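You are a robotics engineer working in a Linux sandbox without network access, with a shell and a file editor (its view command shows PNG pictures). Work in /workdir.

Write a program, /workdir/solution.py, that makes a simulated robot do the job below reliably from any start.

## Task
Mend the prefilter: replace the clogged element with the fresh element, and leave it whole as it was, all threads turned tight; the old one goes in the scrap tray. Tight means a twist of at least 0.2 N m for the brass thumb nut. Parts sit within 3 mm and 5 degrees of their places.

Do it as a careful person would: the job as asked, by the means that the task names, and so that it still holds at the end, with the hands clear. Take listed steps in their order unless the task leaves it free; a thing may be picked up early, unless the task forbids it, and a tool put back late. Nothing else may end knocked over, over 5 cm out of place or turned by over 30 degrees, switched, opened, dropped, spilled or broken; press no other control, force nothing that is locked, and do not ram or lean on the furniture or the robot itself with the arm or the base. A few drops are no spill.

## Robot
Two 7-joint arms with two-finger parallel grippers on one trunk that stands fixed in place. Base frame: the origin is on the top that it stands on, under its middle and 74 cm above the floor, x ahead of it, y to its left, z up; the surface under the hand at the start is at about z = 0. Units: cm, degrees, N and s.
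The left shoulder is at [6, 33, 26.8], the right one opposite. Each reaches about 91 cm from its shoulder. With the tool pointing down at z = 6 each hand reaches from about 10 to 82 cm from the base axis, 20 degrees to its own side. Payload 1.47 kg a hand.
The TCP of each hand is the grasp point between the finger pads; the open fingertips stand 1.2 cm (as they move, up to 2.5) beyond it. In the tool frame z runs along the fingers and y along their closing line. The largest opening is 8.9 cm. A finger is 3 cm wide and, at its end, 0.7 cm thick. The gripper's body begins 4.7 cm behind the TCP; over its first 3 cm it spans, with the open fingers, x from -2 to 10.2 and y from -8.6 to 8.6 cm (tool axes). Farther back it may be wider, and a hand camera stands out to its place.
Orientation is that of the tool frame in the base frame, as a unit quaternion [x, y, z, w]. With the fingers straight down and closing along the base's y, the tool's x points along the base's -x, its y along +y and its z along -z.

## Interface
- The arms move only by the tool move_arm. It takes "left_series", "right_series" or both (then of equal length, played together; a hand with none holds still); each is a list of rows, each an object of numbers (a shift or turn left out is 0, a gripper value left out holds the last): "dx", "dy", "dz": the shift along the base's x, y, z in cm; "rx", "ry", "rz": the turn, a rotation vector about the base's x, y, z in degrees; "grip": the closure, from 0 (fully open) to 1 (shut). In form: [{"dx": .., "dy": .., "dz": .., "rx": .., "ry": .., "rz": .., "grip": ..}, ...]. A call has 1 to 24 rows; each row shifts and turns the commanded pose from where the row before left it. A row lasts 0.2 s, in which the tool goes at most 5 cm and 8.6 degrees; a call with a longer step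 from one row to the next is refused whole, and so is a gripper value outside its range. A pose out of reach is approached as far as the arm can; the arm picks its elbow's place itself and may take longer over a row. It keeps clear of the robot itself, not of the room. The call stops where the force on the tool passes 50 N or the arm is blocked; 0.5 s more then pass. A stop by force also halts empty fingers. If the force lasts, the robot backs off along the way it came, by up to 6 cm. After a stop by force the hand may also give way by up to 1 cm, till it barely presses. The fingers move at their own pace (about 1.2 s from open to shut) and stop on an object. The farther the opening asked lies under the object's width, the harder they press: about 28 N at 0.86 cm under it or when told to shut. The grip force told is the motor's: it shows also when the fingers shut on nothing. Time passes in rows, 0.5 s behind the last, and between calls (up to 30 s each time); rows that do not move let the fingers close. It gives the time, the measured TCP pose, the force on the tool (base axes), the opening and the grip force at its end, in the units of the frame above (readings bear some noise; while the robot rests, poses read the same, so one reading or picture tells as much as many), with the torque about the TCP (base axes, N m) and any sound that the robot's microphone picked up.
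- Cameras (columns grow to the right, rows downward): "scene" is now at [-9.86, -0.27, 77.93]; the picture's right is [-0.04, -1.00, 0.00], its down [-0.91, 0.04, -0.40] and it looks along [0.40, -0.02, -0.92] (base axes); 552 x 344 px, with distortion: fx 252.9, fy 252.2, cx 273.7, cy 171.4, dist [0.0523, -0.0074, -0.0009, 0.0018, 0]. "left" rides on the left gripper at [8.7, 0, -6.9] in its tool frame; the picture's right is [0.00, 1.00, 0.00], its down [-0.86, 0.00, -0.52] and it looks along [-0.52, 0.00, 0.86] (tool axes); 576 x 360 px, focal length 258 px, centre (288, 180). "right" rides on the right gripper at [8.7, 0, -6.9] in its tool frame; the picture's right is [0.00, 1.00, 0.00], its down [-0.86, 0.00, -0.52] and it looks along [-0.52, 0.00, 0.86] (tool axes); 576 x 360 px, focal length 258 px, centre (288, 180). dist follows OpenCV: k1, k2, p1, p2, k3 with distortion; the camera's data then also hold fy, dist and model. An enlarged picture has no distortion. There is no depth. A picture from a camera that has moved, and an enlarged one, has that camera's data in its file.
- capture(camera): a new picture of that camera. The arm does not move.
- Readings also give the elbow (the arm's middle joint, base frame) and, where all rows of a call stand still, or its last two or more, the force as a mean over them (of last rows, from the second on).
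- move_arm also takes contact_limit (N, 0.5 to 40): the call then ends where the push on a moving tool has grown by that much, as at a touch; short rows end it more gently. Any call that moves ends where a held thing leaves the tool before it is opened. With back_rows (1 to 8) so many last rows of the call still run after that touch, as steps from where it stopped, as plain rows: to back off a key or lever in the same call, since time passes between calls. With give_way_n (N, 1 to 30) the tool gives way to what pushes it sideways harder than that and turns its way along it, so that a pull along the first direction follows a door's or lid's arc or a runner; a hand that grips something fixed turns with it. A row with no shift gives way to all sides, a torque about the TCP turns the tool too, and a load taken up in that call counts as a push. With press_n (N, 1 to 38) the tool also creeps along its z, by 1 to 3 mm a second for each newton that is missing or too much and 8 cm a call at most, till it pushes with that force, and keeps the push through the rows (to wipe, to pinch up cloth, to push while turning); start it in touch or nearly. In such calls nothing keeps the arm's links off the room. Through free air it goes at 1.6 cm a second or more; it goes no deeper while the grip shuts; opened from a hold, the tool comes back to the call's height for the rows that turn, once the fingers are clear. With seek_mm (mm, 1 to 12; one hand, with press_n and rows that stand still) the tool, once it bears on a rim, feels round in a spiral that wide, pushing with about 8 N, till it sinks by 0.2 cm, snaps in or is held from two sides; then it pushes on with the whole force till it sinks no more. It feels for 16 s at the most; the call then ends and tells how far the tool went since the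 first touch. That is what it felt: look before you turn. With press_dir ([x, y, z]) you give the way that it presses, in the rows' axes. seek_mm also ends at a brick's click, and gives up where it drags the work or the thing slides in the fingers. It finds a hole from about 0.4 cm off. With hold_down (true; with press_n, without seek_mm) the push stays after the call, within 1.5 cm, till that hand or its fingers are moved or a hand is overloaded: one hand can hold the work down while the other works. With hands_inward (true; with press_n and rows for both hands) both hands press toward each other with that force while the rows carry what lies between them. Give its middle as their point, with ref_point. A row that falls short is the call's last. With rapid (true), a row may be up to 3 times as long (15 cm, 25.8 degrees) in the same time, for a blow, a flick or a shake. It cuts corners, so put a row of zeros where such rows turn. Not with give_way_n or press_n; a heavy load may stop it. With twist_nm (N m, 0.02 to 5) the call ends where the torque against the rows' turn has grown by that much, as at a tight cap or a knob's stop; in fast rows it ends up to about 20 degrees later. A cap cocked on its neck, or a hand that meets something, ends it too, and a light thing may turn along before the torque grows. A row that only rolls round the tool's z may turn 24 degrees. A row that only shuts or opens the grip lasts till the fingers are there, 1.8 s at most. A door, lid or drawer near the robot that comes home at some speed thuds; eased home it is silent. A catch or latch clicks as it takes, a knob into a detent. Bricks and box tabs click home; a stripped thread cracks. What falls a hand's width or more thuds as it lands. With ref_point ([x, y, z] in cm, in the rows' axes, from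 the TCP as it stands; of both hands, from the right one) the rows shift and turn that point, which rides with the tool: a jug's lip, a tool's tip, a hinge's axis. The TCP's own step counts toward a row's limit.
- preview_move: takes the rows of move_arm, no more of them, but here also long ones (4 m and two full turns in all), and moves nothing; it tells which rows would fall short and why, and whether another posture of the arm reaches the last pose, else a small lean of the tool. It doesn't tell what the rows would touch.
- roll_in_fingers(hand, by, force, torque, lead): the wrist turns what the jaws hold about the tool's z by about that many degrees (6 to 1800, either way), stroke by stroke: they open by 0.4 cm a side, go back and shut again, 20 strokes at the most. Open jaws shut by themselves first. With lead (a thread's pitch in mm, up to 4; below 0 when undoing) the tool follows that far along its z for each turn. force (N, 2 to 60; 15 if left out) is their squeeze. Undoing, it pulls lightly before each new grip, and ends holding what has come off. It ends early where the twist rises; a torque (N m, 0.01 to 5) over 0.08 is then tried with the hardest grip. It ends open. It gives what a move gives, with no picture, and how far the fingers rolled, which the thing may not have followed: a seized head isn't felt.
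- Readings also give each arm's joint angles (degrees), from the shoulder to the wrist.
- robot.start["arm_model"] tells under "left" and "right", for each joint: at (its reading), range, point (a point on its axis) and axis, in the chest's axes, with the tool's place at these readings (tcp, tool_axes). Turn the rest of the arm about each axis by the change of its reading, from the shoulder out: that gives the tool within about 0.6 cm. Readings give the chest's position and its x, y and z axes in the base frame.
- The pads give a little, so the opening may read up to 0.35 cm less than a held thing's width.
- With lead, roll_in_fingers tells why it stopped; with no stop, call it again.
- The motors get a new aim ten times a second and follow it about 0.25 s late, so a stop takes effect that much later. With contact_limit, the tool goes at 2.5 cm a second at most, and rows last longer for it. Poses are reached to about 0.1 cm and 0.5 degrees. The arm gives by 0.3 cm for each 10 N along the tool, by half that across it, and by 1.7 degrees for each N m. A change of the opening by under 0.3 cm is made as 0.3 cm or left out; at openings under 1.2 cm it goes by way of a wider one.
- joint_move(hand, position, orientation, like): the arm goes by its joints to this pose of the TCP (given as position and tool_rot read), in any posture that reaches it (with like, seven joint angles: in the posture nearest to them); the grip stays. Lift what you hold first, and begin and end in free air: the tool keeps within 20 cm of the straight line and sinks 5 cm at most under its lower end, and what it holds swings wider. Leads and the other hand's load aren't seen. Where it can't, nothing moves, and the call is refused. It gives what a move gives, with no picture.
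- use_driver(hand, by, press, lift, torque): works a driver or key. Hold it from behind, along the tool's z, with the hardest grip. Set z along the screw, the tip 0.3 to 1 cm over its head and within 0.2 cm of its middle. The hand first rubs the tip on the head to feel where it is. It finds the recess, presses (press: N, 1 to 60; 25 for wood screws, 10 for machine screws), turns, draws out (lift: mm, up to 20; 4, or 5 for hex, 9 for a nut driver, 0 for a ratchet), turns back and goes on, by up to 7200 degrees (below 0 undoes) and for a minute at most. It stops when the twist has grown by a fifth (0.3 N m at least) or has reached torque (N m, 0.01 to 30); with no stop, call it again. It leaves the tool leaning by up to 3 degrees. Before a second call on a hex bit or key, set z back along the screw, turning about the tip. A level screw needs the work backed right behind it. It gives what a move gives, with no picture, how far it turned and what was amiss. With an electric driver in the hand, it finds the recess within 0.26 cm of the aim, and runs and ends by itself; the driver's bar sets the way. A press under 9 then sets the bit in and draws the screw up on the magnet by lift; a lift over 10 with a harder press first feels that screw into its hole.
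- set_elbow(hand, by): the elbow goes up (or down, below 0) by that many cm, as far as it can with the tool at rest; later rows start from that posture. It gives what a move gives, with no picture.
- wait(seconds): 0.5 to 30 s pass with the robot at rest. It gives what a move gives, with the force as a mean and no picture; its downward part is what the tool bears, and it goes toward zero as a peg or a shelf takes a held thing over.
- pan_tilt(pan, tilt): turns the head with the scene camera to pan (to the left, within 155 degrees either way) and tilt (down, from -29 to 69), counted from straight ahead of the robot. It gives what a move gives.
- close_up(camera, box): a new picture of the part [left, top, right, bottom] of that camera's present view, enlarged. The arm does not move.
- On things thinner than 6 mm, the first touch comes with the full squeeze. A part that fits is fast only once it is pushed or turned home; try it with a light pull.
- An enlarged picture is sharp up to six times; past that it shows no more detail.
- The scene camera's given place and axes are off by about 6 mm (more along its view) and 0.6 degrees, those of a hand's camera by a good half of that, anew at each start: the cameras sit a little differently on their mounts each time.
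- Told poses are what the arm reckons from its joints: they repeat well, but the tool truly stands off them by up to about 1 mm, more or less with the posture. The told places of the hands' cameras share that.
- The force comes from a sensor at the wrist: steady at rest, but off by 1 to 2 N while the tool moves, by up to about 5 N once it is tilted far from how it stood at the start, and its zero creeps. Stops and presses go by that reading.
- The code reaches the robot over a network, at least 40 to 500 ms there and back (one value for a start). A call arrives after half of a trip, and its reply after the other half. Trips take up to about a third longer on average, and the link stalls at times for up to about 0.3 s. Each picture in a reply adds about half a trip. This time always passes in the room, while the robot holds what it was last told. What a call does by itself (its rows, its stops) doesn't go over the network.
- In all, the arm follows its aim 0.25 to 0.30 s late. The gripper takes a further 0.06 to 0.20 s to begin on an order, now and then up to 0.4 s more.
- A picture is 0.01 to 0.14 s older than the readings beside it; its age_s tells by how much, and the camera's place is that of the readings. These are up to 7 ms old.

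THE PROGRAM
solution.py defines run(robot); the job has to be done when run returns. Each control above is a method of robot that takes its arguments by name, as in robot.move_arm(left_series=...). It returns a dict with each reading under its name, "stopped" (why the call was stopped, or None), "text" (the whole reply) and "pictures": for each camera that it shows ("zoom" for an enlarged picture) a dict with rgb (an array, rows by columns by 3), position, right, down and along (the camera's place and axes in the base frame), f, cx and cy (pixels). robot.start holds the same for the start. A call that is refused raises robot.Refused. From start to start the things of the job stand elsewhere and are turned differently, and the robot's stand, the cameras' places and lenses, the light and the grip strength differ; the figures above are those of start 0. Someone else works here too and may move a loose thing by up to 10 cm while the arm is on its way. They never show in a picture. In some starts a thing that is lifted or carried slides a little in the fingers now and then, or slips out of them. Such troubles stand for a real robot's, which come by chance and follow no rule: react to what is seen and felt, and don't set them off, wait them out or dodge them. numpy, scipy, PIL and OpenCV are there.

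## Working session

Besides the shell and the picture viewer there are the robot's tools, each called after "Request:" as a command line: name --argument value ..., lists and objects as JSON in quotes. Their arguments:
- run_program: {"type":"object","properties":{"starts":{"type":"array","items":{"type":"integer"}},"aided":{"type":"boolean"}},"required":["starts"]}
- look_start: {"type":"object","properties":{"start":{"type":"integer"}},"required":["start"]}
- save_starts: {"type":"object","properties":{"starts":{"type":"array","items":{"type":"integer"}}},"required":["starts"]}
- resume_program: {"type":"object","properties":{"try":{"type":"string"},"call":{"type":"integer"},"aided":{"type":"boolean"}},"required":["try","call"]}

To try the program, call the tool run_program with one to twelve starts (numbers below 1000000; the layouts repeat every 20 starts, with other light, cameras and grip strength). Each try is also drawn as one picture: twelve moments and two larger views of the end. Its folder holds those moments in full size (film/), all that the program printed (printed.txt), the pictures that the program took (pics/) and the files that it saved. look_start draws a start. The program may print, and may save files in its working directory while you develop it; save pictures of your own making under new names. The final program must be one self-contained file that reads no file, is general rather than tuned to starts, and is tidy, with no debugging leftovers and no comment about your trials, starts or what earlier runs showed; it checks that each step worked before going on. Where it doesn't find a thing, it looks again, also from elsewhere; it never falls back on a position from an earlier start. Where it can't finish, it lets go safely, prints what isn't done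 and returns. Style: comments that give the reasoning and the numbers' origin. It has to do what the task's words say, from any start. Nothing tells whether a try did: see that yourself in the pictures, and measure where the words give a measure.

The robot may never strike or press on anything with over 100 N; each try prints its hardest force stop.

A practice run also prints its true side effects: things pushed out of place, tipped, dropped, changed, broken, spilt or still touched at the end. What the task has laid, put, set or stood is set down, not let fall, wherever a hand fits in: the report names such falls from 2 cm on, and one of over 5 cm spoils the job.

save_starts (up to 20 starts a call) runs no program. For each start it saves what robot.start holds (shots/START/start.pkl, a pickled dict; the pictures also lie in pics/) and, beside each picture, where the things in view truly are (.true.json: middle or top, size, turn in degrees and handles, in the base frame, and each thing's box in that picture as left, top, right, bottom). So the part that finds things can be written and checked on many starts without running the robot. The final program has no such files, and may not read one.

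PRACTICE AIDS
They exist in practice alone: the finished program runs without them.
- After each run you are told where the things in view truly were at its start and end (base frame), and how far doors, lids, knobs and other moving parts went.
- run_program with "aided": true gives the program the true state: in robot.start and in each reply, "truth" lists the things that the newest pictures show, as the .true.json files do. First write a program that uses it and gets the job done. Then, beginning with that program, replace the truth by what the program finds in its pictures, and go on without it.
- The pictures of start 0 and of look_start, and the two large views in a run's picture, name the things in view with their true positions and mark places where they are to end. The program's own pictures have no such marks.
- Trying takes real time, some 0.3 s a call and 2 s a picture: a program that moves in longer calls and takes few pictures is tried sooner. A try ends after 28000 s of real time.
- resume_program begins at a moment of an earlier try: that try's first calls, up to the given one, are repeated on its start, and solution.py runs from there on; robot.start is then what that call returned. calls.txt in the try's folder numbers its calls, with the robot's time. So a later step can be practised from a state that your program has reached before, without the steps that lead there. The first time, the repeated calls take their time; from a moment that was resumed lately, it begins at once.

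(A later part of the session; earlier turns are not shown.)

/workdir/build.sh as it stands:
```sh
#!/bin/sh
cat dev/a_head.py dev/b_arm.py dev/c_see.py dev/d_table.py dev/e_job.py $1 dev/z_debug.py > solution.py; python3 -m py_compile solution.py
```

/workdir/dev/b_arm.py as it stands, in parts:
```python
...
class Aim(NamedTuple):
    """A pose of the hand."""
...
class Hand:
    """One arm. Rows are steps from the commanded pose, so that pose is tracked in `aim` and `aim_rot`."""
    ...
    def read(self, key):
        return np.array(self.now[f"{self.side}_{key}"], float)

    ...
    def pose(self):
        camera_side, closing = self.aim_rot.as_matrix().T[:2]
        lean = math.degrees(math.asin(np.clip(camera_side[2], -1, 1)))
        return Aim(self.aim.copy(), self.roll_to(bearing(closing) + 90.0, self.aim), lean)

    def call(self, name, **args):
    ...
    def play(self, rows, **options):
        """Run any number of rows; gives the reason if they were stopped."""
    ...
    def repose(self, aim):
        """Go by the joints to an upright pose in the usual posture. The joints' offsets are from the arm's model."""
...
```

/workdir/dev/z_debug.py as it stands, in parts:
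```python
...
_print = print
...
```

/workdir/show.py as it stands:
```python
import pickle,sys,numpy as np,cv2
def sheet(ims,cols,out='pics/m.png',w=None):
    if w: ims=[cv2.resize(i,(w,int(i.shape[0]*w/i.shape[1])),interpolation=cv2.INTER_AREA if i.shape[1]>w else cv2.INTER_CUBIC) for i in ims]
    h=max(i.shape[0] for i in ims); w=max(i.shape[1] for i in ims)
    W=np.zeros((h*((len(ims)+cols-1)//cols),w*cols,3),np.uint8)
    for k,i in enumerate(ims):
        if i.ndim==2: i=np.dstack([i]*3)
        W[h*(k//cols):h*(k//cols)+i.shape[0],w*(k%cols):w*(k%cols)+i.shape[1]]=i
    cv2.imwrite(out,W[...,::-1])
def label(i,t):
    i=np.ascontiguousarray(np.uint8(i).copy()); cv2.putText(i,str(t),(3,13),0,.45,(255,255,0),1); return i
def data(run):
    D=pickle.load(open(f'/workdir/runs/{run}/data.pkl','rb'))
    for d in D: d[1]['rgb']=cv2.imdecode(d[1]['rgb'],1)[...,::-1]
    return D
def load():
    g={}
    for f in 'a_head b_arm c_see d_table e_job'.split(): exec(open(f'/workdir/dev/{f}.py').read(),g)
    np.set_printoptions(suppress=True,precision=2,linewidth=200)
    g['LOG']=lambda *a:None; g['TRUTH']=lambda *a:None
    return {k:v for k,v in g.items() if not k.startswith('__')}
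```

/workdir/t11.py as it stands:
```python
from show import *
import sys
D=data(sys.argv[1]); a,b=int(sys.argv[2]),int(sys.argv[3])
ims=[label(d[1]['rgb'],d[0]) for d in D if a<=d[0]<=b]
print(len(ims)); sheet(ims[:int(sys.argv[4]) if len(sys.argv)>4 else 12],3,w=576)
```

Request:
run_program --starts '[22,24,25,26,27,28,29,31]' --aided true

```text
start 22: the program ran to its end; ended at 527 s after 300 calls; force stops 0; side effects: sf nut on the floor; picture: runs/032_start22/film.png
truly, at the start (base frame, cm): fresh element middle [17.3, 5.1, 2.5], turned 15.0 degrees; filter cover middle [26.5, 10.2, 7.7], turned -135.0 degrees; brass thumb nut middle [29.9, 13.6, 12.3], turned -135.0 degrees; brass thumb nut middle [23.1, 6.9, 12.3], turned -135.0 degrees; clogged element middle [26.5, 10.2, 6.5], turned -135.0 degrees; scrap top [17.3, -11.7, 0.4], turned -135.0 degrees; leaflet middle [56.8, 7.0, 13.3], turned -145.0 degrees; scrap tray middle [17.3, -11.7, 1.1], turned -135.0 degrees
truly, at the end (base frame, cm): fresh element middle [17.3, 5.1, 2.5], turned 15.0 degrees; filter cover middle [26.5, 10.2, 7.7], turned -135.0 degrees; brass thumb nut middle [-241.0, 44.7, -72.7], turned -173.0 degrees; brass thumb nut middle [20.2, 22.5, 1.3], turned 105.0 degrees; clogged element middle [26.5, 10.2, 6.5], turned -135.0 degrees; scrap top [17.3, -11.7, 0.4], turned -135.0 degrees; scrap tray middle [17.3, -11.7, 1.1], turned -135.0 degrees
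Not done: take the second nut off; take the cover off; put the clogged element in the tray; fit the fresh elem

start 24: the program ran to its end; ended at 2081 s after 1096 calls; force stops 0; side effects: none; picture: runs/032_start24/film.png
truly, at the start (base frame, cm): fresh element middle [17.1, 0.8, 2.5], turned 151.0 degrees; filter cover middle [26.5, 10.2, 7.7], turned -135.0 degrees; brass thumb nut middle [29.9, 13.6, 12.3], turned -135.0 degrees; brass thumb nut middle [23.1, 6.9, 12.3], turned -135.0 degrees; clogged element middle [26.5, 10.2, 6.5], turned -135.0 degrees; scrap top [17.3, -11.7, 0.4], turned -135.0 degrees; scrap tray middle [17.3, -11.7, 1.1], turned -135.0 degrees; leaflet middle [61.3, 20.1, 13.3], turned -121.0 degrees
truly, at the end (base frame, cm): fresh element middle [26.5, 10.2, 6.5], turned 44.0 degrees; filter cover middle [26.5, 28.4, 3.7], turned -34.0 degrees; brass thumb nut middle [38.5, 19.3, 0.9], turned -118.0 degrees; brass thumb nut middle [31.0, -1.6, 0.9], turned -128.0 degrees; clogged element middle [17.4, -11.6, 2.9], turned -54.0 degrees; scrap top [17.3, -11.6, 0.4], turned -135.0 degrees; scrap tray middle [17.3, -11.6, 1.1], turned -135.0 degrees
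Not done: fit the cover; fit the first nut; fit the second nut; tighten the nuts; see that the clogged element

start 25: the program ran to its end; ended at 450 s after 244 calls; force stops 0; side effects: sf nut on the floor; picture: runs/032_start25/film.png
truly, at the start (base frame, cm): fresh element middle [35.4, 1.6, 2.5], turned 132.0 degrees; filter cover middle [33.6, 17.3, 7.7], turned -135.0 degrees; brass thumb nut middle [37.0, 20.7, 12.3], turned -135.0 degrees; brass thumb nut middle [30.2, 13.9, 12.3], turned -135.0 degrees; clogged element middle [33.6, 17.3, 6.5], turned -135.0 degrees; scrap top [24.4, -4.6, 0.4], turned -135.0 degrees; leaflet middle [59.5, 5.9, 13.3], turned -134.0 degrees; scrap tray middle [24.4, -4.6, 1.1], turned -135.0 degrees
truly, at the end (base frame, cm): fresh element middle [35.4, 1.6, 2.5], turned 132.0 degrees; filter cover middle [33.6, 17.3, 7.7], turned -135.0 degrees; brass thumb nut middle [-36.7, 58.0, -73.1], turned 142.0 degrees; brass thumb nut middle [19.1, 12.1, 0.9], turned -110.0 degrees; clogged element middle [33.6, 17.3, 6.5], turned -135.0 degrees; scrap top [24.4, -4.6, 0.4], turned -135.0 degrees; scrap tray middle [24.4, -4.6, 1.1], turned -135.0 degrees
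Not done: take the second nut off; take the cover off; put the clogged element in the tray; fit the fresh elem

start 26: the program ran to its end; ended at 1591 s after 1059 calls; force stops 0; side effects: none; picture: runs/032_start26/film.png
truly, at the start (base frame, cm): fresh element middle [33.3, 12.9, 2.5], turned -24.0 degrees; filter cover middle [23.0, 6.7, 7.7], turned -135.0 degrees; brass thumb nut middle [26.4, 10.1, 12.3], turned -135.0 degrees; brass thumb nut middle [19.6, 3.3, 12.3], turned -135.0 degrees; clogged element middle [23.0, 6.7, 6.5], turned -135.0 degrees; scrap top [13.4, -10.5, 0.4], turned -148.0 degrees; leaflet middle [60.8, 10.7, 13.3], turned -126.0 degrees; scrap tray middle [13.4, -10.5, 1.1], turned -148.0 degrees
truly, at the end (base frame, cm): 
Not done: fit the second nut; tighten the nuts; see that the clogged element is still in the tray.

start 27: the program ran to its end; ended at 673 s after 382 calls; force stops 1, the hardest at 50 N; side effects: sf clogged was dropped, not set down; picture: runs/032_start27/film.png
truly, at the start (base frame, cm): fresh element middle [16.4, 9.5, 2.5], turned 180.0 degrees; filter cover middle [26.5, 10.2, 7.7], turned -135.0 degrees; brass thumb nut middle [29.9, 13.6, 12.3], turned -135.0 degrees; brass thumb nut middle [23.1, 6.9, 12.3], turned -135.0 degrees; clogged element middle [26.5, 10.2, 6.5], turned -135.0 degrees; scrap top [15.9, -4.9, 0.4], turned -132.0 degrees; leaflet middle [58.0, 6.0, 13.3], turned -138.0 degrees
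truly, at the end (base frame, cm): fresh element middle [16.4, 9.5, 2.5], turned 180.0 degrees; filter cover middle [29.5, 25.4, 3.7], turned -112.0 degrees; brass thumb nut middle [38.4, 19.4, 0.9], turned -25.0 degrees; brass thumb nut middle [29.5, -8.9, 0.9], turned -106.0 degrees; clogged element middle [19.3, 2.3, 2.9], turned -13.0 degrees; scrap top [15.8, -5.1, 0.4], turned -132.0 degrees; scrap tray middle [15.8, -5.1, 1.1], turned -132.0 degrees
Not done: put the clogged element in the tray; fit the fresh element; fit the cover; fit the first nut; fit th

start 28: the program ran to its end; ended at 1145 s after 656 calls; force stops 0; side effects: sf nut was dropped, not set down; sf cover was dropped, not set down; sf nut was dropped, not set down; picture: runs/032_start28/film.png
truly, at the start (base frame, cm): fresh element middle [31.4, -1.1, 2.5], turned -61.0 degrees; filter cover middle [30.1, 13.8, 7.7], turned -135.0 degrees; brass thumb nut middle [33.4, 17.2, 12.3], turned -135.0 degrees; brass thumb nut middle [26.7, 10.4, 12.3], turned -135.0 degrees; clogged element middle [30.1, 13.8, 6.5], turned -135.0 degrees; scrap top [20.9, -8.1, 0.4], turned -135.0 degrees; leaflet middle [60.7, 11.5, 13.3], turned -144.0 degrees
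truly, at the end (base frame, cm): fresh element middle [30.0, 13.7, 6.5], turned -78.0 degrees; filter cover middle [30.0, 13.8, 7.7], turned -136.0 degrees; brass thumb nut middle [33.5, 17.2, 12.3], turned -81.0 degrees; brass thumb nut middle [26.7, 10.4, 12.3], turned 61.0 degrees; clogged element middle [21.0, -8.1, 2.9], turned -11.0 degrees; scrap top [20.9, -8.1, 0.4], turned -135.0 degrees; scrap tray middle [20.9, -8.1, 1.1], turned -135.0 degrees
The filter is mended.

start 29: the program ran to its end; ended at 1339 s after 762 calls; force stops 0; side effects: none; picture: runs/032_start29/film.png
truly, at the start (base frame, cm): fresh element middle [27.4, -4.0, 2.5], turned -52.0 degrees; filter cover middle [26.5, 10.2, 7.7], turned -135.0 degrees; brass thumb nut middle [29.9, 13.6, 12.3], turned -135.0 degrees; brass thumb nut middle [23.1, 6.9, 12.3], turned -135.0 degrees; clogged element middle [26.5, 10.2, 6.5], turned -135.0 degrees; scrap top [17.3, -11.7, 0.4], turned -135.0 degrees; leaflet middle [64.6, 17.2, 13.3], turned -125.0 degrees; scrap tray middle [17.3, -11.7, 1.1], turned -135.0 degrees
truly, at the end (base frame, cm): fresh element middle [26.5, 10.3, 6.5], turned 19.0 degrees; filter cover middle [26.5, 10.3, 7.7], turned -135.0 degrees; brass thumb nut middle [29.9, 13.6, 12.3], turned 127.0 degrees; brass thumb nut middle [23.1, 6.9, 12.3], turned 63.0 degrees; clogged element middle [18.8, -10.1, 2.9], turned -148.0 degrees; scrap top [17.3, -11.7, 0.4], turned -135.0 degrees; scrap tray middle [17.3, -11.7, 1.1], turned -135.0 degrees
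The filter is mended.

start 31: the program ran to its end; ended at 1827 s after 966 calls; force stops 0; side effects: none; picture: runs/032_start31/film.png
truly, at the start (base frame, cm): fresh element middle [14.8, 10.8, 2.5], turned 179.0 degrees; filter cover middle [26.5, 10.2, 7.7], turned -135.0 degrees; brass thumb nut middle [29.9, 13.6, 12.3], turned -135.0 degrees; brass thumb nut middle [23.1, 6.9, 12.3], turned -135.0 degrees; clogged element middle [26.5, 10.2, 6.5], turned -135.0 degrees; scrap top [17.3, -11.7, 0.4], turned -135.0 degrees; leaflet middle [50.9, 6.6, 13.3], turned -127.0 degrees; scrap tray middle [17.3, -11.7, 1.1], turned -135.0 degrees
truly, at the end (base frame, cm): fresh element middle [26.5, 10.2, 6.5], turned 113.0 degrees; filter cover middle [26.5, 10.3, 7.7], turned 44.0 degrees; brass thumb nut middle [29.9, 13.6, 12.3], turned -142.0 degrees; brass thumb nut middle [23.1, 6.9, 12.3], turned -98.0 degrees; clogged element middle [17.7, -11.9, 2.0], turned -45.0 degrees; scrap top [17.6, -12.0, 0.4], turned -137.0 degrees; scrap tray middle [17.6, -12.0, 1.1], turned -137.0 degrees; leaflet middle [50.9, 6.6, 13.3], turned -126.0 degrees
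The filter is mended.
```

```bash
cd /workdir; python3 sm.py 032 1000
```

```text
== 032_start22  295  518.9 Not done: take the second nut off; take the cover off; put the clogged
||
  72 DROP(38,19,18) ex-100!(38,19,0.9,t0) ex+29!(38,13,0.8,t183) g77 p <109 right hand out of reach, approached as far as the arm can: row 1> | 
  149 DROP(34,16,18) ex-100!(34,16,0.9,t0) [186 the second nut is not in sight] ex-100!(34,16,0.9,t0) ex-100!(24,11,11.5,t50) ex-100!(21,7,1.3,t90) [236 the second nut is not in sight] ex-100!(34,16,0.9,t0) ex-100!(24,12,11.5,t50) ex-20!(31,12,13.5,t50) ex-25!(15,6,1.4,t50) [295 the second nut is not in sight]
== 032_start24 1091 2073.6 Not done: fit the cover; fit the first nut; fit the second nut; tighte
||<73 stopped in row 7 (right hand): the held thing left the tool; the> ex+31 G p | p | G 
  156 DROP(42,-6,24) ex-100!(42,-6,3.7,t0) ex+13t90 [182 something is in the hand's way] ex+12t90 [202 something is in the fingers' way] ex+13t90 [228 something is in the fingers' way] ex+13t90 [249 something is in the fingers' way] ex+13t90 [266 something is in the fingers' way] ex+13t90 [286 something is in the fingers' way] ex+13t90 [309 something is in the fingers' way] ex+12t90 [330 something is in the fingers' way] ex+13t90 [350 something is in the fingers' way] ex+13t90 g p | G p ex+23 | ex+30 G 
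  433 DROP(27,10,20) ex-17!(26,10,6.3,t90) ex+26t89 [461 something ...... proached as far as the arm can: row 6> [895 a pose is out of reach] ex+12 ex+35 [929 the place is out of reach] ex+13 ex+33 [963 the place is out of reach] ex+13 ex+35 [993 the place is out of reach] ex+13 ex+35 [1029 the place is out of reach] ex+13 ex+33 [1063 the place is out of reach] ex+12 ex+35 [1091 the place is out of reach]
== 032_start25  239  444.0 Not done: take the second nut off; take the cover off; put the clogged
||p | 
  116 DROP(46,17,18) ex-100!(46,17,0.9,t0) [155 the second nut is not in sight] ex-100!(46,17,0.9,t0) [195 the second nut is not in sight] ex-100!(46,17,0.9,t0) [239 the second nut is not in sight]
== 032_start26 1049 1570.3 Not done: fit the second nut; tighten the nuts; see that the clogged e
||ex-100!(26,-6,0.9,t0) ex+32 g pL | ex-100!(30,21,0.9,t0) [391 the second nut is not in sight] ex-100!(30,21,0.9,t0) [434 the second nut is not in sight] ex-100!(30,21,0.9,t0) ex+13t180 g77 p | G p | G 
  524 DROP(23,7,20) ex+24 g p ex+24 | ex+28 G i ex+15 | ex+33 G 
  616 DROP(31,-8,24) ex-15!(27,-6,3.6,t182) ex+22t90 g p ex+15 ex+20t90 g90 p+0.5 ex+34 ex+34 G i | ex+32 G i | ex+22t90 g90 
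  800 DROP(40,17,18) ex-100!(40,17,0.9,t0) ex-100!(20,10,11.7,t90) ex+25!(25,11,1.8,t180) [835 something is in the hand's way] ex+24!(25,11,1.8,t180) [854 something is in the hand's way] ex+24!(25,11,1.8,t180) [879 something is in the hand's way] ex+25!(25,11,1.7,t180) [ ...... 36 something is in the hand's way] ex+25!(25,11,1.8,t180) [960 something is in the hand's way] ex+23!(25,11,1.8,t180) [978 something is in the hand's way] ex+23!(25,11,1.8,t180) [997 something is in the hand's way] ex+23!(25,11,1.7,t180) [1018 something is in the fingers' way] ex+24!(25,11,1.8,t180) g [1049 the second nut is caught]
== 032_start27  377  666.8 Not done: put the clogged element in the tray; fit the fresh element; 
||p | 
  116 DROP(36,18,18) ex+32 ex+31 [140 something is in the fingers' way] ex+32 <158 stopped in row 1 (right hand): the force on the tool passed its > [158 stopped in row 1 (right hand): the force on the tool] ex+30 g pL | G p | G 
  233 DROP(17,3,26) ex+22t73 ex+22t73 g <256 stopped in row 4 (right hand): the held thing left the tool; the> ex-4!(19,2,2.9,t107 e0.1 t145) [296 the clogged element is not in sight] ex-6!(19,3,1.9,t102 e1.1 t145) [337 the clogged element is not in sight] ex-6!(19,3,2.1,t104 e0.9 t145) [377 the clogged element is not in sight]
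== 032_start28  651 1135.4 The filter is mended.
||
  72 DROP(17,6,18) ex-100!(18,6,0.9,t0) ex+28t50 [101 something is in the hand's way] ex+25t50 [126 something is in the hand's way] ex+31t50 g50 p | p | G 
  215 DROP(38,-10,24) ex-18!(36,-7,5.6,t90) ex+28 G p | G ex+15 ex+18 G p ex+22 | ex+26 G i ex+13 | ex+35 G i i i | ex+32 G i | ex+32 G 
  485 DROP(31,20,18) ex-100!(31,20,0.9,t0) ex+31 G i ||ex+22 |
== 032_start29  757 1329.8 The filter is mended.
||p | p | G p | G p ex+23 | ex+30 [179 the fresh element is no longer where it was seen] ex-29!(29,-6,2.3,t0 e2.3 t0) ex+29 G i i i i i i i [248 the fresh element does not go in] p ex+31 G i ex+12 | ex+39 G 
  314 DROP(29,5,24) ex-9!(25,11,7.8,t0) ex+28 G p ex+12 ex+38 G i | ex+30 G 
  410 DROP(35,-2,18) ex+23t50 ex+24t50 g p ex+24t54 g50 p ex+31 G i | ex+32 G 
  550 DROP(35,17,18) ex-100!(35,17,0.9,t0) ex+29t180 g77 p ex+22t90 g90 p ex+30 G i ||ex+24 |
== 032_start31  961 1817.1 The filter is mended.
||p | p | G 
  134 DROP(20,21,24) ex-9!(18,21,3.5,t179) ex+18!(14,21,3.7,t180) g p | G 
  189 DROP(22,-2,25) ex+27t89 ex+26t89 g p ex+25t89 | ex+30 G i ex+13 | ex+16t180 g p+0.7 ex+16!(16,18,3.7,t180) g77 p ex+18t90 g90 ex-100!(15,18,3.7,t0) ex+17t90 g p ex+13 ex+17!(14,1,2.5,t85 e0.8 t90) g90 p+0.8 <420 the right forearm leant on something, up to 124 N | stopped in r> [420 stopped in row 24 (right hand): the arm was blocked ] ex+11 ex+20t90 ex+26t90 g p ex+25t90 g90 p ex+35 ex+28 G i i i | ex+31 G 
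  558 DROP(23,7,18) ex-34!(25,10,12.2,t50 e1.2 t0) ex+30 g p ex+30 G <614 stopped in row 6 (right hand): the held thing left the tool; the> ex+31 G i i i [694 the nut does not run down to its seat] ex+29 i | ex+31 G i ||ex+25t89 |
```

```bash
cd /workdir; awk '$1>=385 && $1<=425' runs/032_start31/log.txt | grep -vE "guesses" | cut -c1-230; grep -h "put_down" runs/03[12]*/log.txt | awk '{ if ($0 ~ / (57|62|35) \[/) print }' | sed 's/\.00//g' | cut -c13-140
```

```text
 387  765.2 go_over 0 ([24.12 13.38 18.14] 127.00 0.00) z 18.14 2
 390  767.6 go_over 0 ([30.50 10.67 18.14] 7.00 0.00) z 18.14 2
 392  771.9 examine fresh element right 0.13 [26.60 10.18 6.52 -5.79 -1.35 0.00] (TRUE (26.50 10.20 6.50) 113.00 0) ((0.13 0) (-0.10 73) (-0.16 83) (-0.16 61) (-0.17 90) (-0.19 90) (-0.24 84))
 393  771.9 go_over 0 ([17.95 -5.95 20.79] 7.00 0.00) z 20.79 2
 396  777.2 go_over 0 ([14.56 5.18 20.79] 67.00 0.00) z 20.79 2
 398  779.9 examine cover right 0.17 [13.75 1.45 2.50 76.91 85.35 -2.33] (TRUE (13.00 1.40 2.40) 168.00 90) ((0.16 89) (-0.06 175) (-0.06 175) (-0.06 180) (-0.07 180) (-0.09 180) (-0.13 90))
 398  779.9   grips ((1.61 0 -33 90) (2.91 0 0 0) (3.30 0 -25 0) (13.54 0 25 0))
 399  779.9 go_over 0 ([13.55 0.61 3.07] 76.91 -33) z 17.62 2
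 404  796.8 grip cover 4.75 [-0.90 1.20 0.60] False 90 [99.00 24.00 -22.00 124.00 9.00 68.00 -7.00]
 406  799.3 go_over 0 ([30.52 -17.53 2.84] -44.04 57) z 19.03 2
 410  816.1 put_down cover right [31.00 -18.00 3.70] 0.79 -76.28 57 [39.00 14.00 27.00 152.00 -65.00 68.00 166.00] 3.92
 416  827.1 go_over 0 ([24.52 -24.16 20.79] -73.00 0.00) z 20.79 2
 419  829.1 go_over 0 ([28.59 -14.81 20.79] 127.00 0.00) z 20.79 2
 420  836.1    ! move_arm the right forearm leant on something, up to 124 N | stopped in row 24 (right hand): the arm was blocked (forearm on something outside); the commanded pose is now the measured one
 420  836.1 TROUBLE stopped in row 24 (right hand): the arm was blocked (forearm on something outside); the commanded pose is now the measured one
put_down fresh element right [14.50 10.50 2.50] 0.10 -91.90 57 [77 38 30 114 -65 86 158] 0.99
put_down first nut right [28 22.50 1.46] -0.04 -46.29 62 [100 39 -18 116 -98 43 152] 3.55
put_down cover right [31 -18 3.70] 0.07 -76.28 57 [-35 -45 112 157 -13 35 130] 1.25
put_down first nut right [28 25.50 0.92] 0.21 -30.84 57 [97 38 -22 114 -119 27 158] 0.01
put_down second nut right [40 6 1.45] 0.05 31.06 62 [3 29 31 137 126 40 -174] 2.35
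put_down cover right [40 -9 3.70] 0.08 -60.81 57 [-48 -57 113 148 -22 15 120] -1.34
put_down second nut right [40 -3 0.92] 0.19 -46.64 57 [-48 -58 107 143 -78 2 160] -0.71
put_down first nut right [44.50 15 0.92] 0.14 -91.66 57 [82 62 -18 70 -38 75 128] -1.16
put_down second nut right [44.50 18 0.92] 0.12 -76.55 57 [86 56 -21 83 -48 60 126] 0.50
put_down first nut right [20.50 22.50 1.45] -0.04 -61.63 62 [100 40 -6 111 -81 58 146] 4.56
put_down fresh element right [34 -10.50 2.50] 0.07 -77.29 57 [-50 -35 121 145 -37 42 141] -1.67
put_down cover right [23.50 27 2.40] 0.01 -46.31 57 [113 43 -32 110 -85 29 143] 5.03
put_down cover right [26.50 28.50 3.70] 0.15 -15.16 57 [74 37 0 110 -146 27 159] 1.01
put_down second nut right [23.50 21 1.46] 0.14 -61.65 62 [88 39 5 112 -86 64 148] 4.20
put_down cover right [35.50 -13.50 3.70] 0.51 -60.95 57 [-38 -49 109 157 -33 19 133] -1.08
put_down first nut right [14.50 7.50 1.02] 0.21 45.96 35 [85 10 -15 148 91 29 -137] 0.66
put_down first nut right [34 -4.50 1.02] 0.19 -46 35 [-44 -35 104 159 -26 -5 93] -1.79
put_down second nut right [34 -4.50 1.45] -0 -62.36 62 [-25 -72 117 149 14 19 100] 2.14
put_down second nut right [40 -4.50 0.92] 0.23 -46.67 57 [45 20 16 145 -104 56 160] -1.17
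put_down cover right [16 18 2.92] -0.01 -77.12 62 [93 40 12 110 -73 76 149] 5.47
put_down cover right [31 -18 3.70] 0.79 -76.28 57 [39 14 27 152 -65 68 166] 3.92
put_down cover right [32.50 -22.50 3.70] 0.41 -76.31 57 [-37 -53 112 158 4 35 117] 1.33
```

```bash
cd /workdir && cat > dev/p4.py <<'E'

def run(robot):
    h = Hand(robot, "right")
    def say(t):
        e = h.read("elbow"); _print(t, h.pos.round(), round(h.pose.phi), "J", h.joints.round(), "elbow", e.round(), "gap", round((72 - e[0] + e[1]) / 2 ** .5, 1))
    say("start")
    def go(goal, n=5):
        rows = h.rows([goal], 3.0, 7.5)
        for k in range(0, len(rows), n):
            h.play(rows[k:k + n]); say(" ")
            e = h.read("elbow")
            if (72 - e[0] + e[1]) / 2 ** .5 < 12:
                h.call("set_elbow", hand="right", by=10); say("  set_elbow")
    a, b = Aim(np.array([24.52, -24.16, 20.79]), -73.0), Aim(np.array([28.59, -14.81, 20.79]), 127.0)
    go(b)
    h.repose(b); say("repose")
    go(a)
    t = h.now["time"]; h.repose(a); say("repose"); h.repose(b); say("joint move"); _print(h.now["time"] - t)
E
./build.sh dev/p4.py
```

```text
(no output)
```

Request:
resume_program --try "032_start31" --call 419 --aided true

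```text
start 31: the program ran to its end; ended at 858 s after 16 calls; force stops 0; side effects: none; picture: runs/033_start31/film.png
truly, at the start (base frame, cm): fresh element middle [14.8, 10.8, 2.5], turned 179.0 degrees; filter cover middle [26.5, 10.2, 7.7], turned -135.0 degrees; brass thumb nut middle [29.9, 13.6, 12.3], turned -135.0 degrees; brass thumb nut middle [23.1, 6.9, 12.3], turned -135.0 degrees; clogged element middle [26.5, 10.2, 6.5], turned -135.0 degrees; scrap top [17.3, -11.7, 0.4], turned -135.0 degrees; leaflet middle [50.9, 6.6, 13.3], turned -127.0 degrees; scrap tray middle [17.3, -11.7, 1.1], turned -135.0 degrees
truly, at the end (base frame, cm): fresh element middle [26.5, 10.2, 6.5], turned 113.0 degrees; filter cover middle [33.9, -18.8, 2.4], turned 38.0 degrees; brass thumb nut middle [28.0, 25.5, 0.9], turned -109.0 degrees; brass thumb nut middle [35.4, 21.0, 0.9], turned -122.0 degrees; clogged element middle [17.7, -11.9, 2.0], turned -45.0 degrees; scrap top [17.6, -12.0, 0.4], turned -137.0 degrees; scrap tray middle [17.6, -12.0, 1.1], turned -137.0 degrees; leaflet middle [50.9, 6.6, 13.3], turned -126.0 degrees
start [ 24. -24.  21.] -73 J [ 27. -59.  -1. 163.  -1.  75.  99.] elbow [-14. -43.  47.] gap 30.3
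  [ 25. -22.  21.] -36 J [ 38. -54.  -7. 161.  -6.  73.  71.] elbow [-10. -46.  48.] gap 25.3
  [ 26. -21.  21.] 1 J [ 49. -51. -14. 159. -12.  72.  42.] elbow [ -6. -48.  49.] gap 20.8
  [ 27. -19.  21.] 38 J [ 60. -49. -22. 157. -17.  71.  13.] elbow [ -2. -50.  50.] gap 16.7
  [ 28. -17.  21.] 75 J [ 70. -48. -29. 154. -23.  70. -17.] elbow [  2. -51.  50.] gap 13.1
  [ 28. -16.  21.] 93 J [ 72. -46. -30. 153. -23.  70. -35.] elbow [  3. -51.  50.] gap 12.7
  [ 28. -16.  21.] 108 J [ 76. -45. -33. 152. -25.  70. -47.] elbow [  5. -51.  51.] gap 11.8
  set_elbow [ 28. -16.  21.] 108 J [ 48. -38.  -9. 153.  -6.  64. -64.] elbow [ -3. -44.  53.] gap 21.7
repose [ 29. -15.  21.] 127 J [ 39. -36.  -0. 152.  -0.  64. -88.] elbow [ -4. -41.  54.] gap 24.6
  [ 28. -17.  21.] 90 J [ 30. -40.   6. 154.   4.  65. -56.] elbow [ -7. -40.  53.] gap 27.6
  [ 27. -18.  21.] 53 J [ 22. -45.  12. 157.   9.  68. -26.] elbow [-10. -38.  51.] gap 31.1
  [ 26. -20.  21.] 16 J [ 12. -50.  17. 158.  14.  71.   3.] elbow [-13. -36.  50.] gap 35.0
  [ 26. -22.  21.] -21 J [  2. -57.  23. 160.  20.  76.  31.] elbow [-16. -32.  47.] gap 39.7
  [ 25. -24.  21.] -58 J [ -8. -64.  27. 161.  24.  81.  60.] elbow [-18. -27.  44.] gap 44.0
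  [ 25. -24.  21.] -73 J [-11. -67.  28. 162.  26.  83.  70.] elbow [-18. -26.  43.] gap 45.6
repose [ 25. -24.  21.] -73 J [ 25. -58.   0. 163.   0.  75.  99.] elbow [-14. -43.  47.] gap 30.7
joint move [ 29. -15.  21.] 127 J [ 40. -35.  -1. 152.  -0.  64. -88.] elbow [ -4. -41.  54.] gap 24.5
6.2000000000000455
```

```bash
cd /workdir && awk '$1>=150 && $1<=232' runs/032_start24/log.txt | grep -vE "guesses|preview" | cut -c1-170; awk '$1>=433 && $1<=700' runs/032_start24/log.txt | grep -vE "guesses|preview|go_over|centred" | cut -c1-150 | head -40; python3 t11.py 032_start24 168 178 3
```

```text
 152  381.0 grip cover 2.79 [0.10 1.10 1.60] True 0.00 [61.00 9.00 4.00 123.00 -1.00 47.00 20.00]
 154  383.6 go_over 0 ([41.50 -6.00 8.70] -7.74 0.00) z 23.55 2
 156  389.8    ! move_arm heard: thud
 156  389.8 INJECT [41.61 -6.01 23.60] -0.00
 157  391.5 TROUBLE it slipped out of the fingers
 159  393.0 go_over 0 ([43.16 -2.33 20.79] 67.00 0.00) z 23.30 2
 162  396.3 go_over 0 ([32.80 -7.63 20.79] 127.00 0.00) z 20.79 2
 164  399.8 examine cover right -1.00 [41.60 -6.01 3.70 0.00 0.00 0.00] (TRUE (37.50 8.60 2.40) -124.00 90) ()
 174  407.9 go_over 0 ([41.38 9.00 20.79] 7.00 0.00) z 20.79 2
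 177  416.5 go_over 0 ([35.00 11.71 20.79] 127.00 0.00) z 20.79 2
 179  421.5 examine cover right 0.13 [37.52 8.74 2.50 146.77 88.84 8.14] (TRUE (37.50 8.60 2.40) -124.00 90) ((0.12 88) (-0.06 89) (-0.09 180) (-0.14 1) (-0.14 178) (-0.1
 179  421.5   grips ((4.14 94 -33 90) (4.47 -86 25 0) (5.00 94 0 0) (5.89 94 -25 0))
 180  421.5 go_over 0 ([38.24 8.27 3.07] 146.77 -33) z 17.62 2
 182  432.8 TROUBLE something is in the hand's way
 192  448.9 go_over 0 ([41.49 8.32 20.79] -6.00 0.00) z 20.79 2
 195  452.5 go_over 0 ([35.89 12.40 20.79] 114.00 0.00) z 20.79 2
 197  457.4 examine cover right 0.12 [37.46 8.54 2.43 146.15 87.67 5.81] (TRUE (37.50 8.60 2.40) -124.00 90) ((0.12 88) (-0.08 181) (-0.12 1) (-0.12 90) (-0.14 180) (-0.1
 197  457.4   grips ((4.57 -87 25 0) (4.93 93 0 0) (5.23 93 -33 90) (6.04 93 25 0))
 198  457.4 go_over 0 ([38.26 8.01 3.13] -33.85 25) z 17.62 2
 202  474.1 TROUBLE something is in the fingers' way
 212  489.0 go_over 0 ([41.46 8.61 20.79] 1.00 0.00) z 20.79 2
 215  492.7 go_over 0 ([35.40 11.97 20.79] 121.00 0.00) z 20.79 2
 217  497.8 examine cover right 0.13 [37.57 8.66 2.55 146.77 88.84 6.98] (TRUE (37.50 8.60 2.40) -124.00 90) ((0.11 89) (0.11 91) (-0.09 180) (-0.13 182) (-0.15 1) (-0.16
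 223  514.6   grips ((5.40 4 25 0) (6.89 4 -25 0) (7.59 4 0 0))
 224  514.6 go_over 0 ([38.38 8.13 3.13] -33.23 25) z 17.62 2
 228  526.3 TROUBLE something is in the fingers' way
 433  958.9    ! move_arm heard: thud
 433  958.9 INJECT [26.58 10.42 19.59] -0.00
 434  960.5 TROUBLE it slipped out of the fingers
 441  969.6 examine fresh element right -0.17 [26.27 10.39 6.35 41.38 90.00 0.00] (TRUE (24.80 -0.50 1.60) 143.00 89) ((-0.19 90) (-0.20 0) (-0.25 0) 
 456  990.3 examine fresh element right 0.26 [24.78 -0.50 1.45 53.17 90.00 0.00] (TRUE (24.80 -0.50 1.60) 143.00 89) ((0.25 89) (0.01 90) (0.01 88) (-
 456  990.3   grips ((3.60 -7 -33 90) (4.00 -7 25 0) (4.11 -7 0 0) (4.13 83 45 0))
 461 1004.6 TROUBLE something is in the fingers' way
 476 1027.9 examine fresh element right 0.24 [24.78 -0.50 1.45 53.17 90.00 0.00] (TRUE (24.80 -0.50 1.60) 143.00 89) ((0.24 90) (0.24 90) (0.23 90) (0
 476 1027.9   grips ((4.00 -7 25 0) (4.11 -7 0 0) (4.13 83 45 0) (4.15 83 0 0))
 482 1045.4 grip fresh element 3.16 [-0.20 0.70 1.50] False 0 [39.00 6.00 20.00 150.00 -5.00 24.00 10.00]
 488 1064.7 put_down fresh element right [34.00 -10.50 1.60] 0.04 -30.57 0 [26.00 3.00 13.00 153.00 -2.00 23.00 32.00] -0.72
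 497 1077.8 examine fresh element right 0.23 [34.07 -10.34 1.60 8.90 87.10 0.00] (TRUE (34.00 -10.40 1.60) 99.00 89) ((0.23 89) (0.03 90) (0.00 90) (-
 497 1077.8   grips ((0.06 -30 -33 90) (1.56 -30 0 0) (1.81 -30 -25 0) (1.81 -30 25 0))
 503 1096.3 grip fresh element 3.16 [0.10 0.50 1.50] False 90 [29.00 24.00 2.00 121.00 12.00 67.00 14.00]
 509 1116.5 put_down fresh element right [34.00 -10.50 2.50] 0.07 -77.29 57 [-50.00 -35.00 121.00 145.00 -37.00 42.00 141.00] -1.67
 520 1136.4 examine fresh element right 0.29 [34.15 -10.65 2.50 5.79 0.00 0.00] (TRUE (34.10 -10.70 2.50) 19.00 0) ((0.29 0) (-0.08 74) (-0.10 179) (-
 520 1136.4   grips ((0.01 -3 0.00 0.00) (0.02 12 0.00 0.00) (0.04 -18 0.00 0.00) (0.05 27 0.00 0.00))
 529 1154.8 grip fresh element 3.16 [-0.20 0.40 1.30] True 0.00 [50.00 1.00 -12.00 152.00 1.00 28.00 2.00]
 537 1172.5 insert fresh element (0 0) True -0.02 [-0.20 0.50 1.90]
 546 1185.7 examine fresh element right 0.13 [26.45 10.24 6.57 2.90 0.00 0.00] (TRUE (26.50 10.20 6.50) 44.00 0) ((0.13 0) (-0.11 73) (-0.13 80) (-0.1
 546 1185.7 DONE fit the fresh element
 553 1198.0 examine cover right 0.15 [32.30 25.33 2.33 155.70 88.84 0.54] (TRUE (32.30 25.30 2.40) -114.00 90) ((0.15 89) (-0.08 181) (-0.08 180) (-0.
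 553 1198.0   grips ((0.31 90 -33 90) (1.68 -90 0 0) (1.68 90 0 0) (1.93 -90 25 0))
 568 1218.0 grip cover 4.76 [-0.20 0.30 1.30] False 0 [76.00 48.00 -16.00 82.00 15.00 53.00 80.00]
 576 1243.2 put_down cover right [29.50 28.50 2.40] 0.12 103.90 0 [60.00 51.00 15.00 76.00 -14.00 56.00 -96.00] 2.19
 587 1259.5 examine cover right 0.14 [29.28 28.80 2.55 355.09 90.00 -1.16] (TRUE (29.40 28.60 2.40) 84.00 89) ((0.14 92) (-0.10 179) (-0.11 180) (-0.1
 587 1259.5   grips ((1.80 -74 -33 90) (1.86 -74 0 0) (3.16 -74 -25 0) (5.64 -74 25 0))
 601 1279.2 grip cover 4.76 [-0.10 0.30 1.20] False 0 [77.00 51.00 -10.00 75.00 9.00 55.00 71.00]
 607 1297.4 put_down cover right [23.50 27.00 2.40] 0.12 -91.19 0 [84.00 44.00 -11.00 87.00 10.00 50.00 85.00] 0.75
 620 1312.7 examine cover right 0.13 [23.69 27.66 2.50 343.21 88.84 -12.79] (TRUE (23.70 27.50 2.40) 74.00 90) ((0.12 88) (-0.09 179) (-0.11 95) (-0.1
 620 1312.7   grips ((0.18 -91 -33 90) (1.68 -91 0 0) (1.93 89 25 0) (1.93 -91 -25 0))
 628 1335.5 grip cover 4.68 [0.00 0.60 0.90] False 90 [64.00 50.00 0.00 80.00 37.00 62.00 60.00]
 632 1346.0    ! move_arm stopped in row 16 (right hand): the held thing left the tool; the commanded pose is now the measured one
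 632 1346.0 TROUBLE it slipped out of the fingers
 646 1363.0 examine cover right -1.00 [25.94 27.83 3.70 0.00 0.00 0.00] TRUE none ()
 664 1390.1 examine cover right 0.16 [35.01 26.64 3.67 189.21 179.46 0.00] TRUE none ((0.16 179) (0.16 179) (0.16 182) (-0.15 93) (-0.16 1) (-0.17 -1)
 664 1390.1   grips ((1.86 -55 25 0) (2.01 -55 0 0) (2.17 -55 -15 77) (3.36 -55 -33 90))
 670 1409.7 grip cover 4.80 [-0.70 0.10 1.10] False 0 [79.00 42.00 -12.00 93.00 -23.00 36.00 79.00]
 676 1431.1 put_down cover right [23.50 27.00 3.70] 0.53 90.31 25 [42.00 48.00 33.00 85.00 1.00 56.00 -99.00] 2.10
 687 1448.4 examine fresh element right 0.13 [26.42 10.24 6.60 -4.44 0.00 0.00] (TRUE (26.50 10.20 6.50) 44.00 0) ((0.13 -1) (-0.10 73) (-0.17 90) (-0
6
```

View /workdir/pics/m.png

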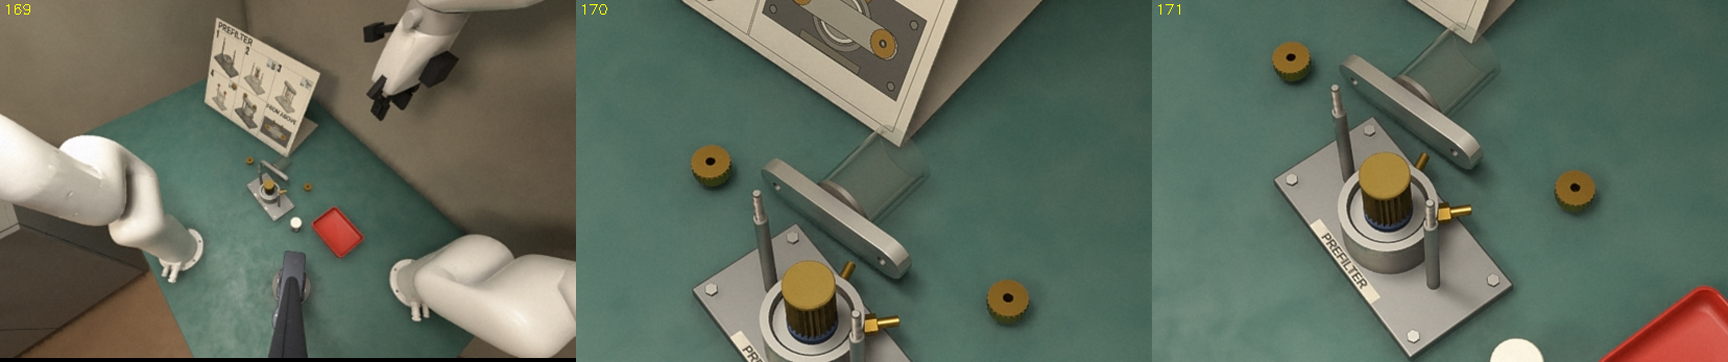

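```bash
cd /workdir && awk '$1>=687 && $1<=965' runs/032_start24/log.txt | grep -vE "guesses|centred" | awk '!/preview/ || (++n<6)' | cut -c1-200 | head -50
```

```text
 687 1448.4 examine fresh element right 0.13 [26.42 10.24 6.60 -4.44 0.00 0.00] (TRUE (26.50 10.20 6.50) 44.00 0) ((0.13 -1) (-0.10 73) (-0.17 90) (-0.18 80) (-0.18 90) (-0.22 81) (-0.28 87))
 688 1448.4 go_over 0 ([27.40 26.10 20.79] -13.00 0.00) z 20.79 2
 691 1453.7    ? preview right hand would fall short: row 5, 6, 7 (row 5: the arm would meet the other arm; short by 1.6 cm and 27.0 degrees; another posture of the arm reaches the last pose)
 692 1453.7 go_over 0 ([23.71 30.99 20.79] 87.00 0.00) z 20.79 3
 695 1460.0 examine cover right 0.18 [23.19 26.96 3.63 155.62 180.00 0.00] (TRUE (23.30 27.00 3.70) -114.00 180) ((0.18 181) (0.18 180) (-0.06 87) (-0.11 92) (-0.12 90) (-0.15 0) (-0.17 1))
 695 1460.0   grips ((0.20 -98 -33 90) (0.20 -98 -15 77) (1.70 -98 0 0) (1.91 82 25 0))
 696 1460.0    ? preview right hand would fall short: row 2, 3, 4, 5, 6, 7, 8 (row 2: the arm would meet the other arm; short by 1.3 cm and 21.0 degrees; another posture of the arm reaches the last po
 697 1460.0    ? preview right hand would fall short: row 2, 3, 4, 5, 6, 7, 8, 9 (row 2: the arm would meet the other arm; short by 0.0 cm and 22.0 degrees; another posture of the arm reaches the last
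 698 1460.0 go_over 0 ([23.59 26.78 5.67] -24.38 -33) z 17.62 3
 704 1481.4 grip cover 4.80 [-0.10 -0.20 1.40] False 90 [68.00 43.00 -6.00 87.00 44.00 60.00 62.00]
 706 1484.1 go_over 0 ([21.77 26.05 2.84] 28.74 57) z 20.81 2
 710 1503.0 put_down cover right [23.50 27.00 2.40] 0.01 -46.31 57 [113.00 43.00 -32.00 110.00 -85.00 29.00 143.00] 5.03
 712 1505.5    ! move_arm right hand out of reach, approached as far as the arm can: row 1 (row 1: the arm would meet the robot's body; short by 1.7 cm and 
 714 1511.6    ! move_arm right hand out of reach, approached as far as the arm can: row 4 (row 4: the arm would meet the other arm; short by 1.3 cm and 0.0
 716 1514.0 go_over 0 ([27.40 26.10 20.79] -13.00 0.00) z 20.79 2
 719 1516.6    ? preview right hand would fall short: row 5, 6, 7 (row 5: the arm would meet the other arm; short by 1.7 cm and 28.0 degrees; another posture of the arm reaches the last pose)
 720 1516.6 go_over 0 ([23.71 30.99 20.79] 87.00 0.00) z 20.79 3
 723 1523.0 examine cover right 0.20 [23.27 27.07 2.40 28.95 94.65 0.00] (TRUE (23.50 27.00 2.40) -61.00 89) ((0.20 95) (0.04 90) (-0.07 178) (-0.07 178) (-0.07 180) (-0.08 90) (-0.14 180))
 723 1523.0   grips ((1.59 -45 0 0) (2.18 -45 -33 90) (3.20 -45 -25 0) (4.29 -45 25 0))
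 724 1523.0    ? preview right hand would fall short: row 2, 3, 4, 5, 6 (row 2: the arm would meet the other arm; short by 1.9 cm and 19.0 degrees; another posture of the arm reaches the last pose)
 726 1523.0 go_over 0 ([22.13 26.44 3.20] 28.95 0) z 17.30 3
 732 1542.4 grip cover 4.76 [-0.40 -0.40 1.10] False 0 [73.00 42.00 2.00 90.00 -2.00 48.00 47.00]
 734 1545.0 go_over 0 ([22.25 27.36 3.20] -16.26 0) z 18.05 2
 738 1561.7 put_down cover right [23.50 27.00 2.40] 0.12 -91.19 0 [79.00 44.00 -5.00 87.00 4.00 49.00 89.00] 0.17
 741 1566.1 go_over 0 ([27.40 26.10 20.79] -13.00 0.00) z 20.79 2
 746 1569.7 go_over 0 ([23.71 30.99 20.79] 87.00 0.00) z 20.79 3
 749 1575.8 examine cover right 0.17 [23.73 27.04 2.35 343.29 88.22 -2.33] (TRUE (23.70 26.90 2.40) -107.00 90) ((0.16 90) (0.13 89) (-0.09 181) (-0.09 90) (-0.12 180) (-0.13 180) (-0.14 90))
 749 1575.8   grips ((0.18 -90 -33 90) (1.68 -90 0 0) (1.93 90 25 0) (1.93 -90 -25 0))
 752 1575.8 go_over 0 ([22.91 27.29 3.07] -16.71 -33) z 17.62 3
 758 1599.5 grip cover 4.80 [-0.20 -0.40 0.80] False 90 [61.00 49.00 5.00 81.00 34.00 60.00 61.00]
 760 1602.2 go_over 0 ([26.13 27.94 2.84] 56.57 57) z 19.03 2
 764 1620.3 put_down cover right [26.50 28.50 3.70] 0.15 -15.16 57 [74.00 37.00 0.00 110.00 -146.00 27.00 159.00] 1.01
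 770 1633.0 go_over 0 ([30.40 27.60 20.79] -13.00 0.00) z 20.79 2
 777 1636.4 go_over 1 ([24.66 20.16 20.79] 147.00 0.00) z 20.79 2
 779 1644.0 examine cover right 0.34 [26.46 28.51 3.70 55.65 -1.71 0.00] (TRUE (26.50 28.40 3.70) -34.00 0) ((0.34 -1) (-0.07 180) (-0.07 166) (-0.09 180) (-0.09 91) (-0.10 178) (-0.13 90))
 779 1644.0   grips ((0.17 74 0.00 0.00))
 787 1644.0 TROUBLE the place is out of reach
 793 1658.5 go_over 0 ([30.30 11.21 18.14] 14.00 0.00) z 18.14 2
 796 1662.5 go_over 0 ([23.64 13.12 18.14] 134.00 0.00) z 18.14 2
 798 1667.4 examine fresh element right 0.13 [26.48 10.24 6.60 2.90 0.00 0.00] (TRUE (26.50 10.20 6.50) 44.00 0) ((0.13 -1) (-0.11 77) (-0.14 90) (-0.15 77) (-0.17 84) (-0.21 74) (-0.25 90))
 799 1667.4 go_over 0 ([28.55 26.35 20.79] 134.00 0.00) z 20.79 2
 803 1674.0 go_over 0 ([30.06 26.75 20.79] -26.00 0.00) z 20.79 2
 806 1681.1 examine cover right 0.34 [26.43 28.45 3.71 56.19 0.00 0.00] (TRUE (26.50 28.40 3.70) -34.00 0) ((0.33 -2) (0.06 185) (0.05 185) (-0.00 181) (-0.00 181) (-0.10 92) (-0.13 88))
 806 1681.1   grips ((1.24 75 0.00 0.00))
 814 1681.1 TROUBLE the place is out of reach
 817 1688.7 go_over 0 ([28.00 6.00 36.00] 60.57 0.00) z 36.00 2
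 822 1697.5 go_over 0 ([30.48 10.31 18.14] 1.00 0.00) z 18.14 2
 825 1701.5 go_over 0 ([24.42 13.67 18.14] 121.00 0.00) z 18.14 2
 827 1706.5 examine fresh element right 0.12 [26.47 10.25 6.50 7.34 0.00 0.00] (TRUE (26.50 10.20 6.50) 44.00 0) ((0.12 0) (-0.11 73) (-0.14 83) (-0.16 76) (-0.18 90) (-0.22 76) (-0.22 81))
 832 1706.5 go_over 1 ([30.21 27.15 20.79] -19.00 0.00) z 20.79 2
```

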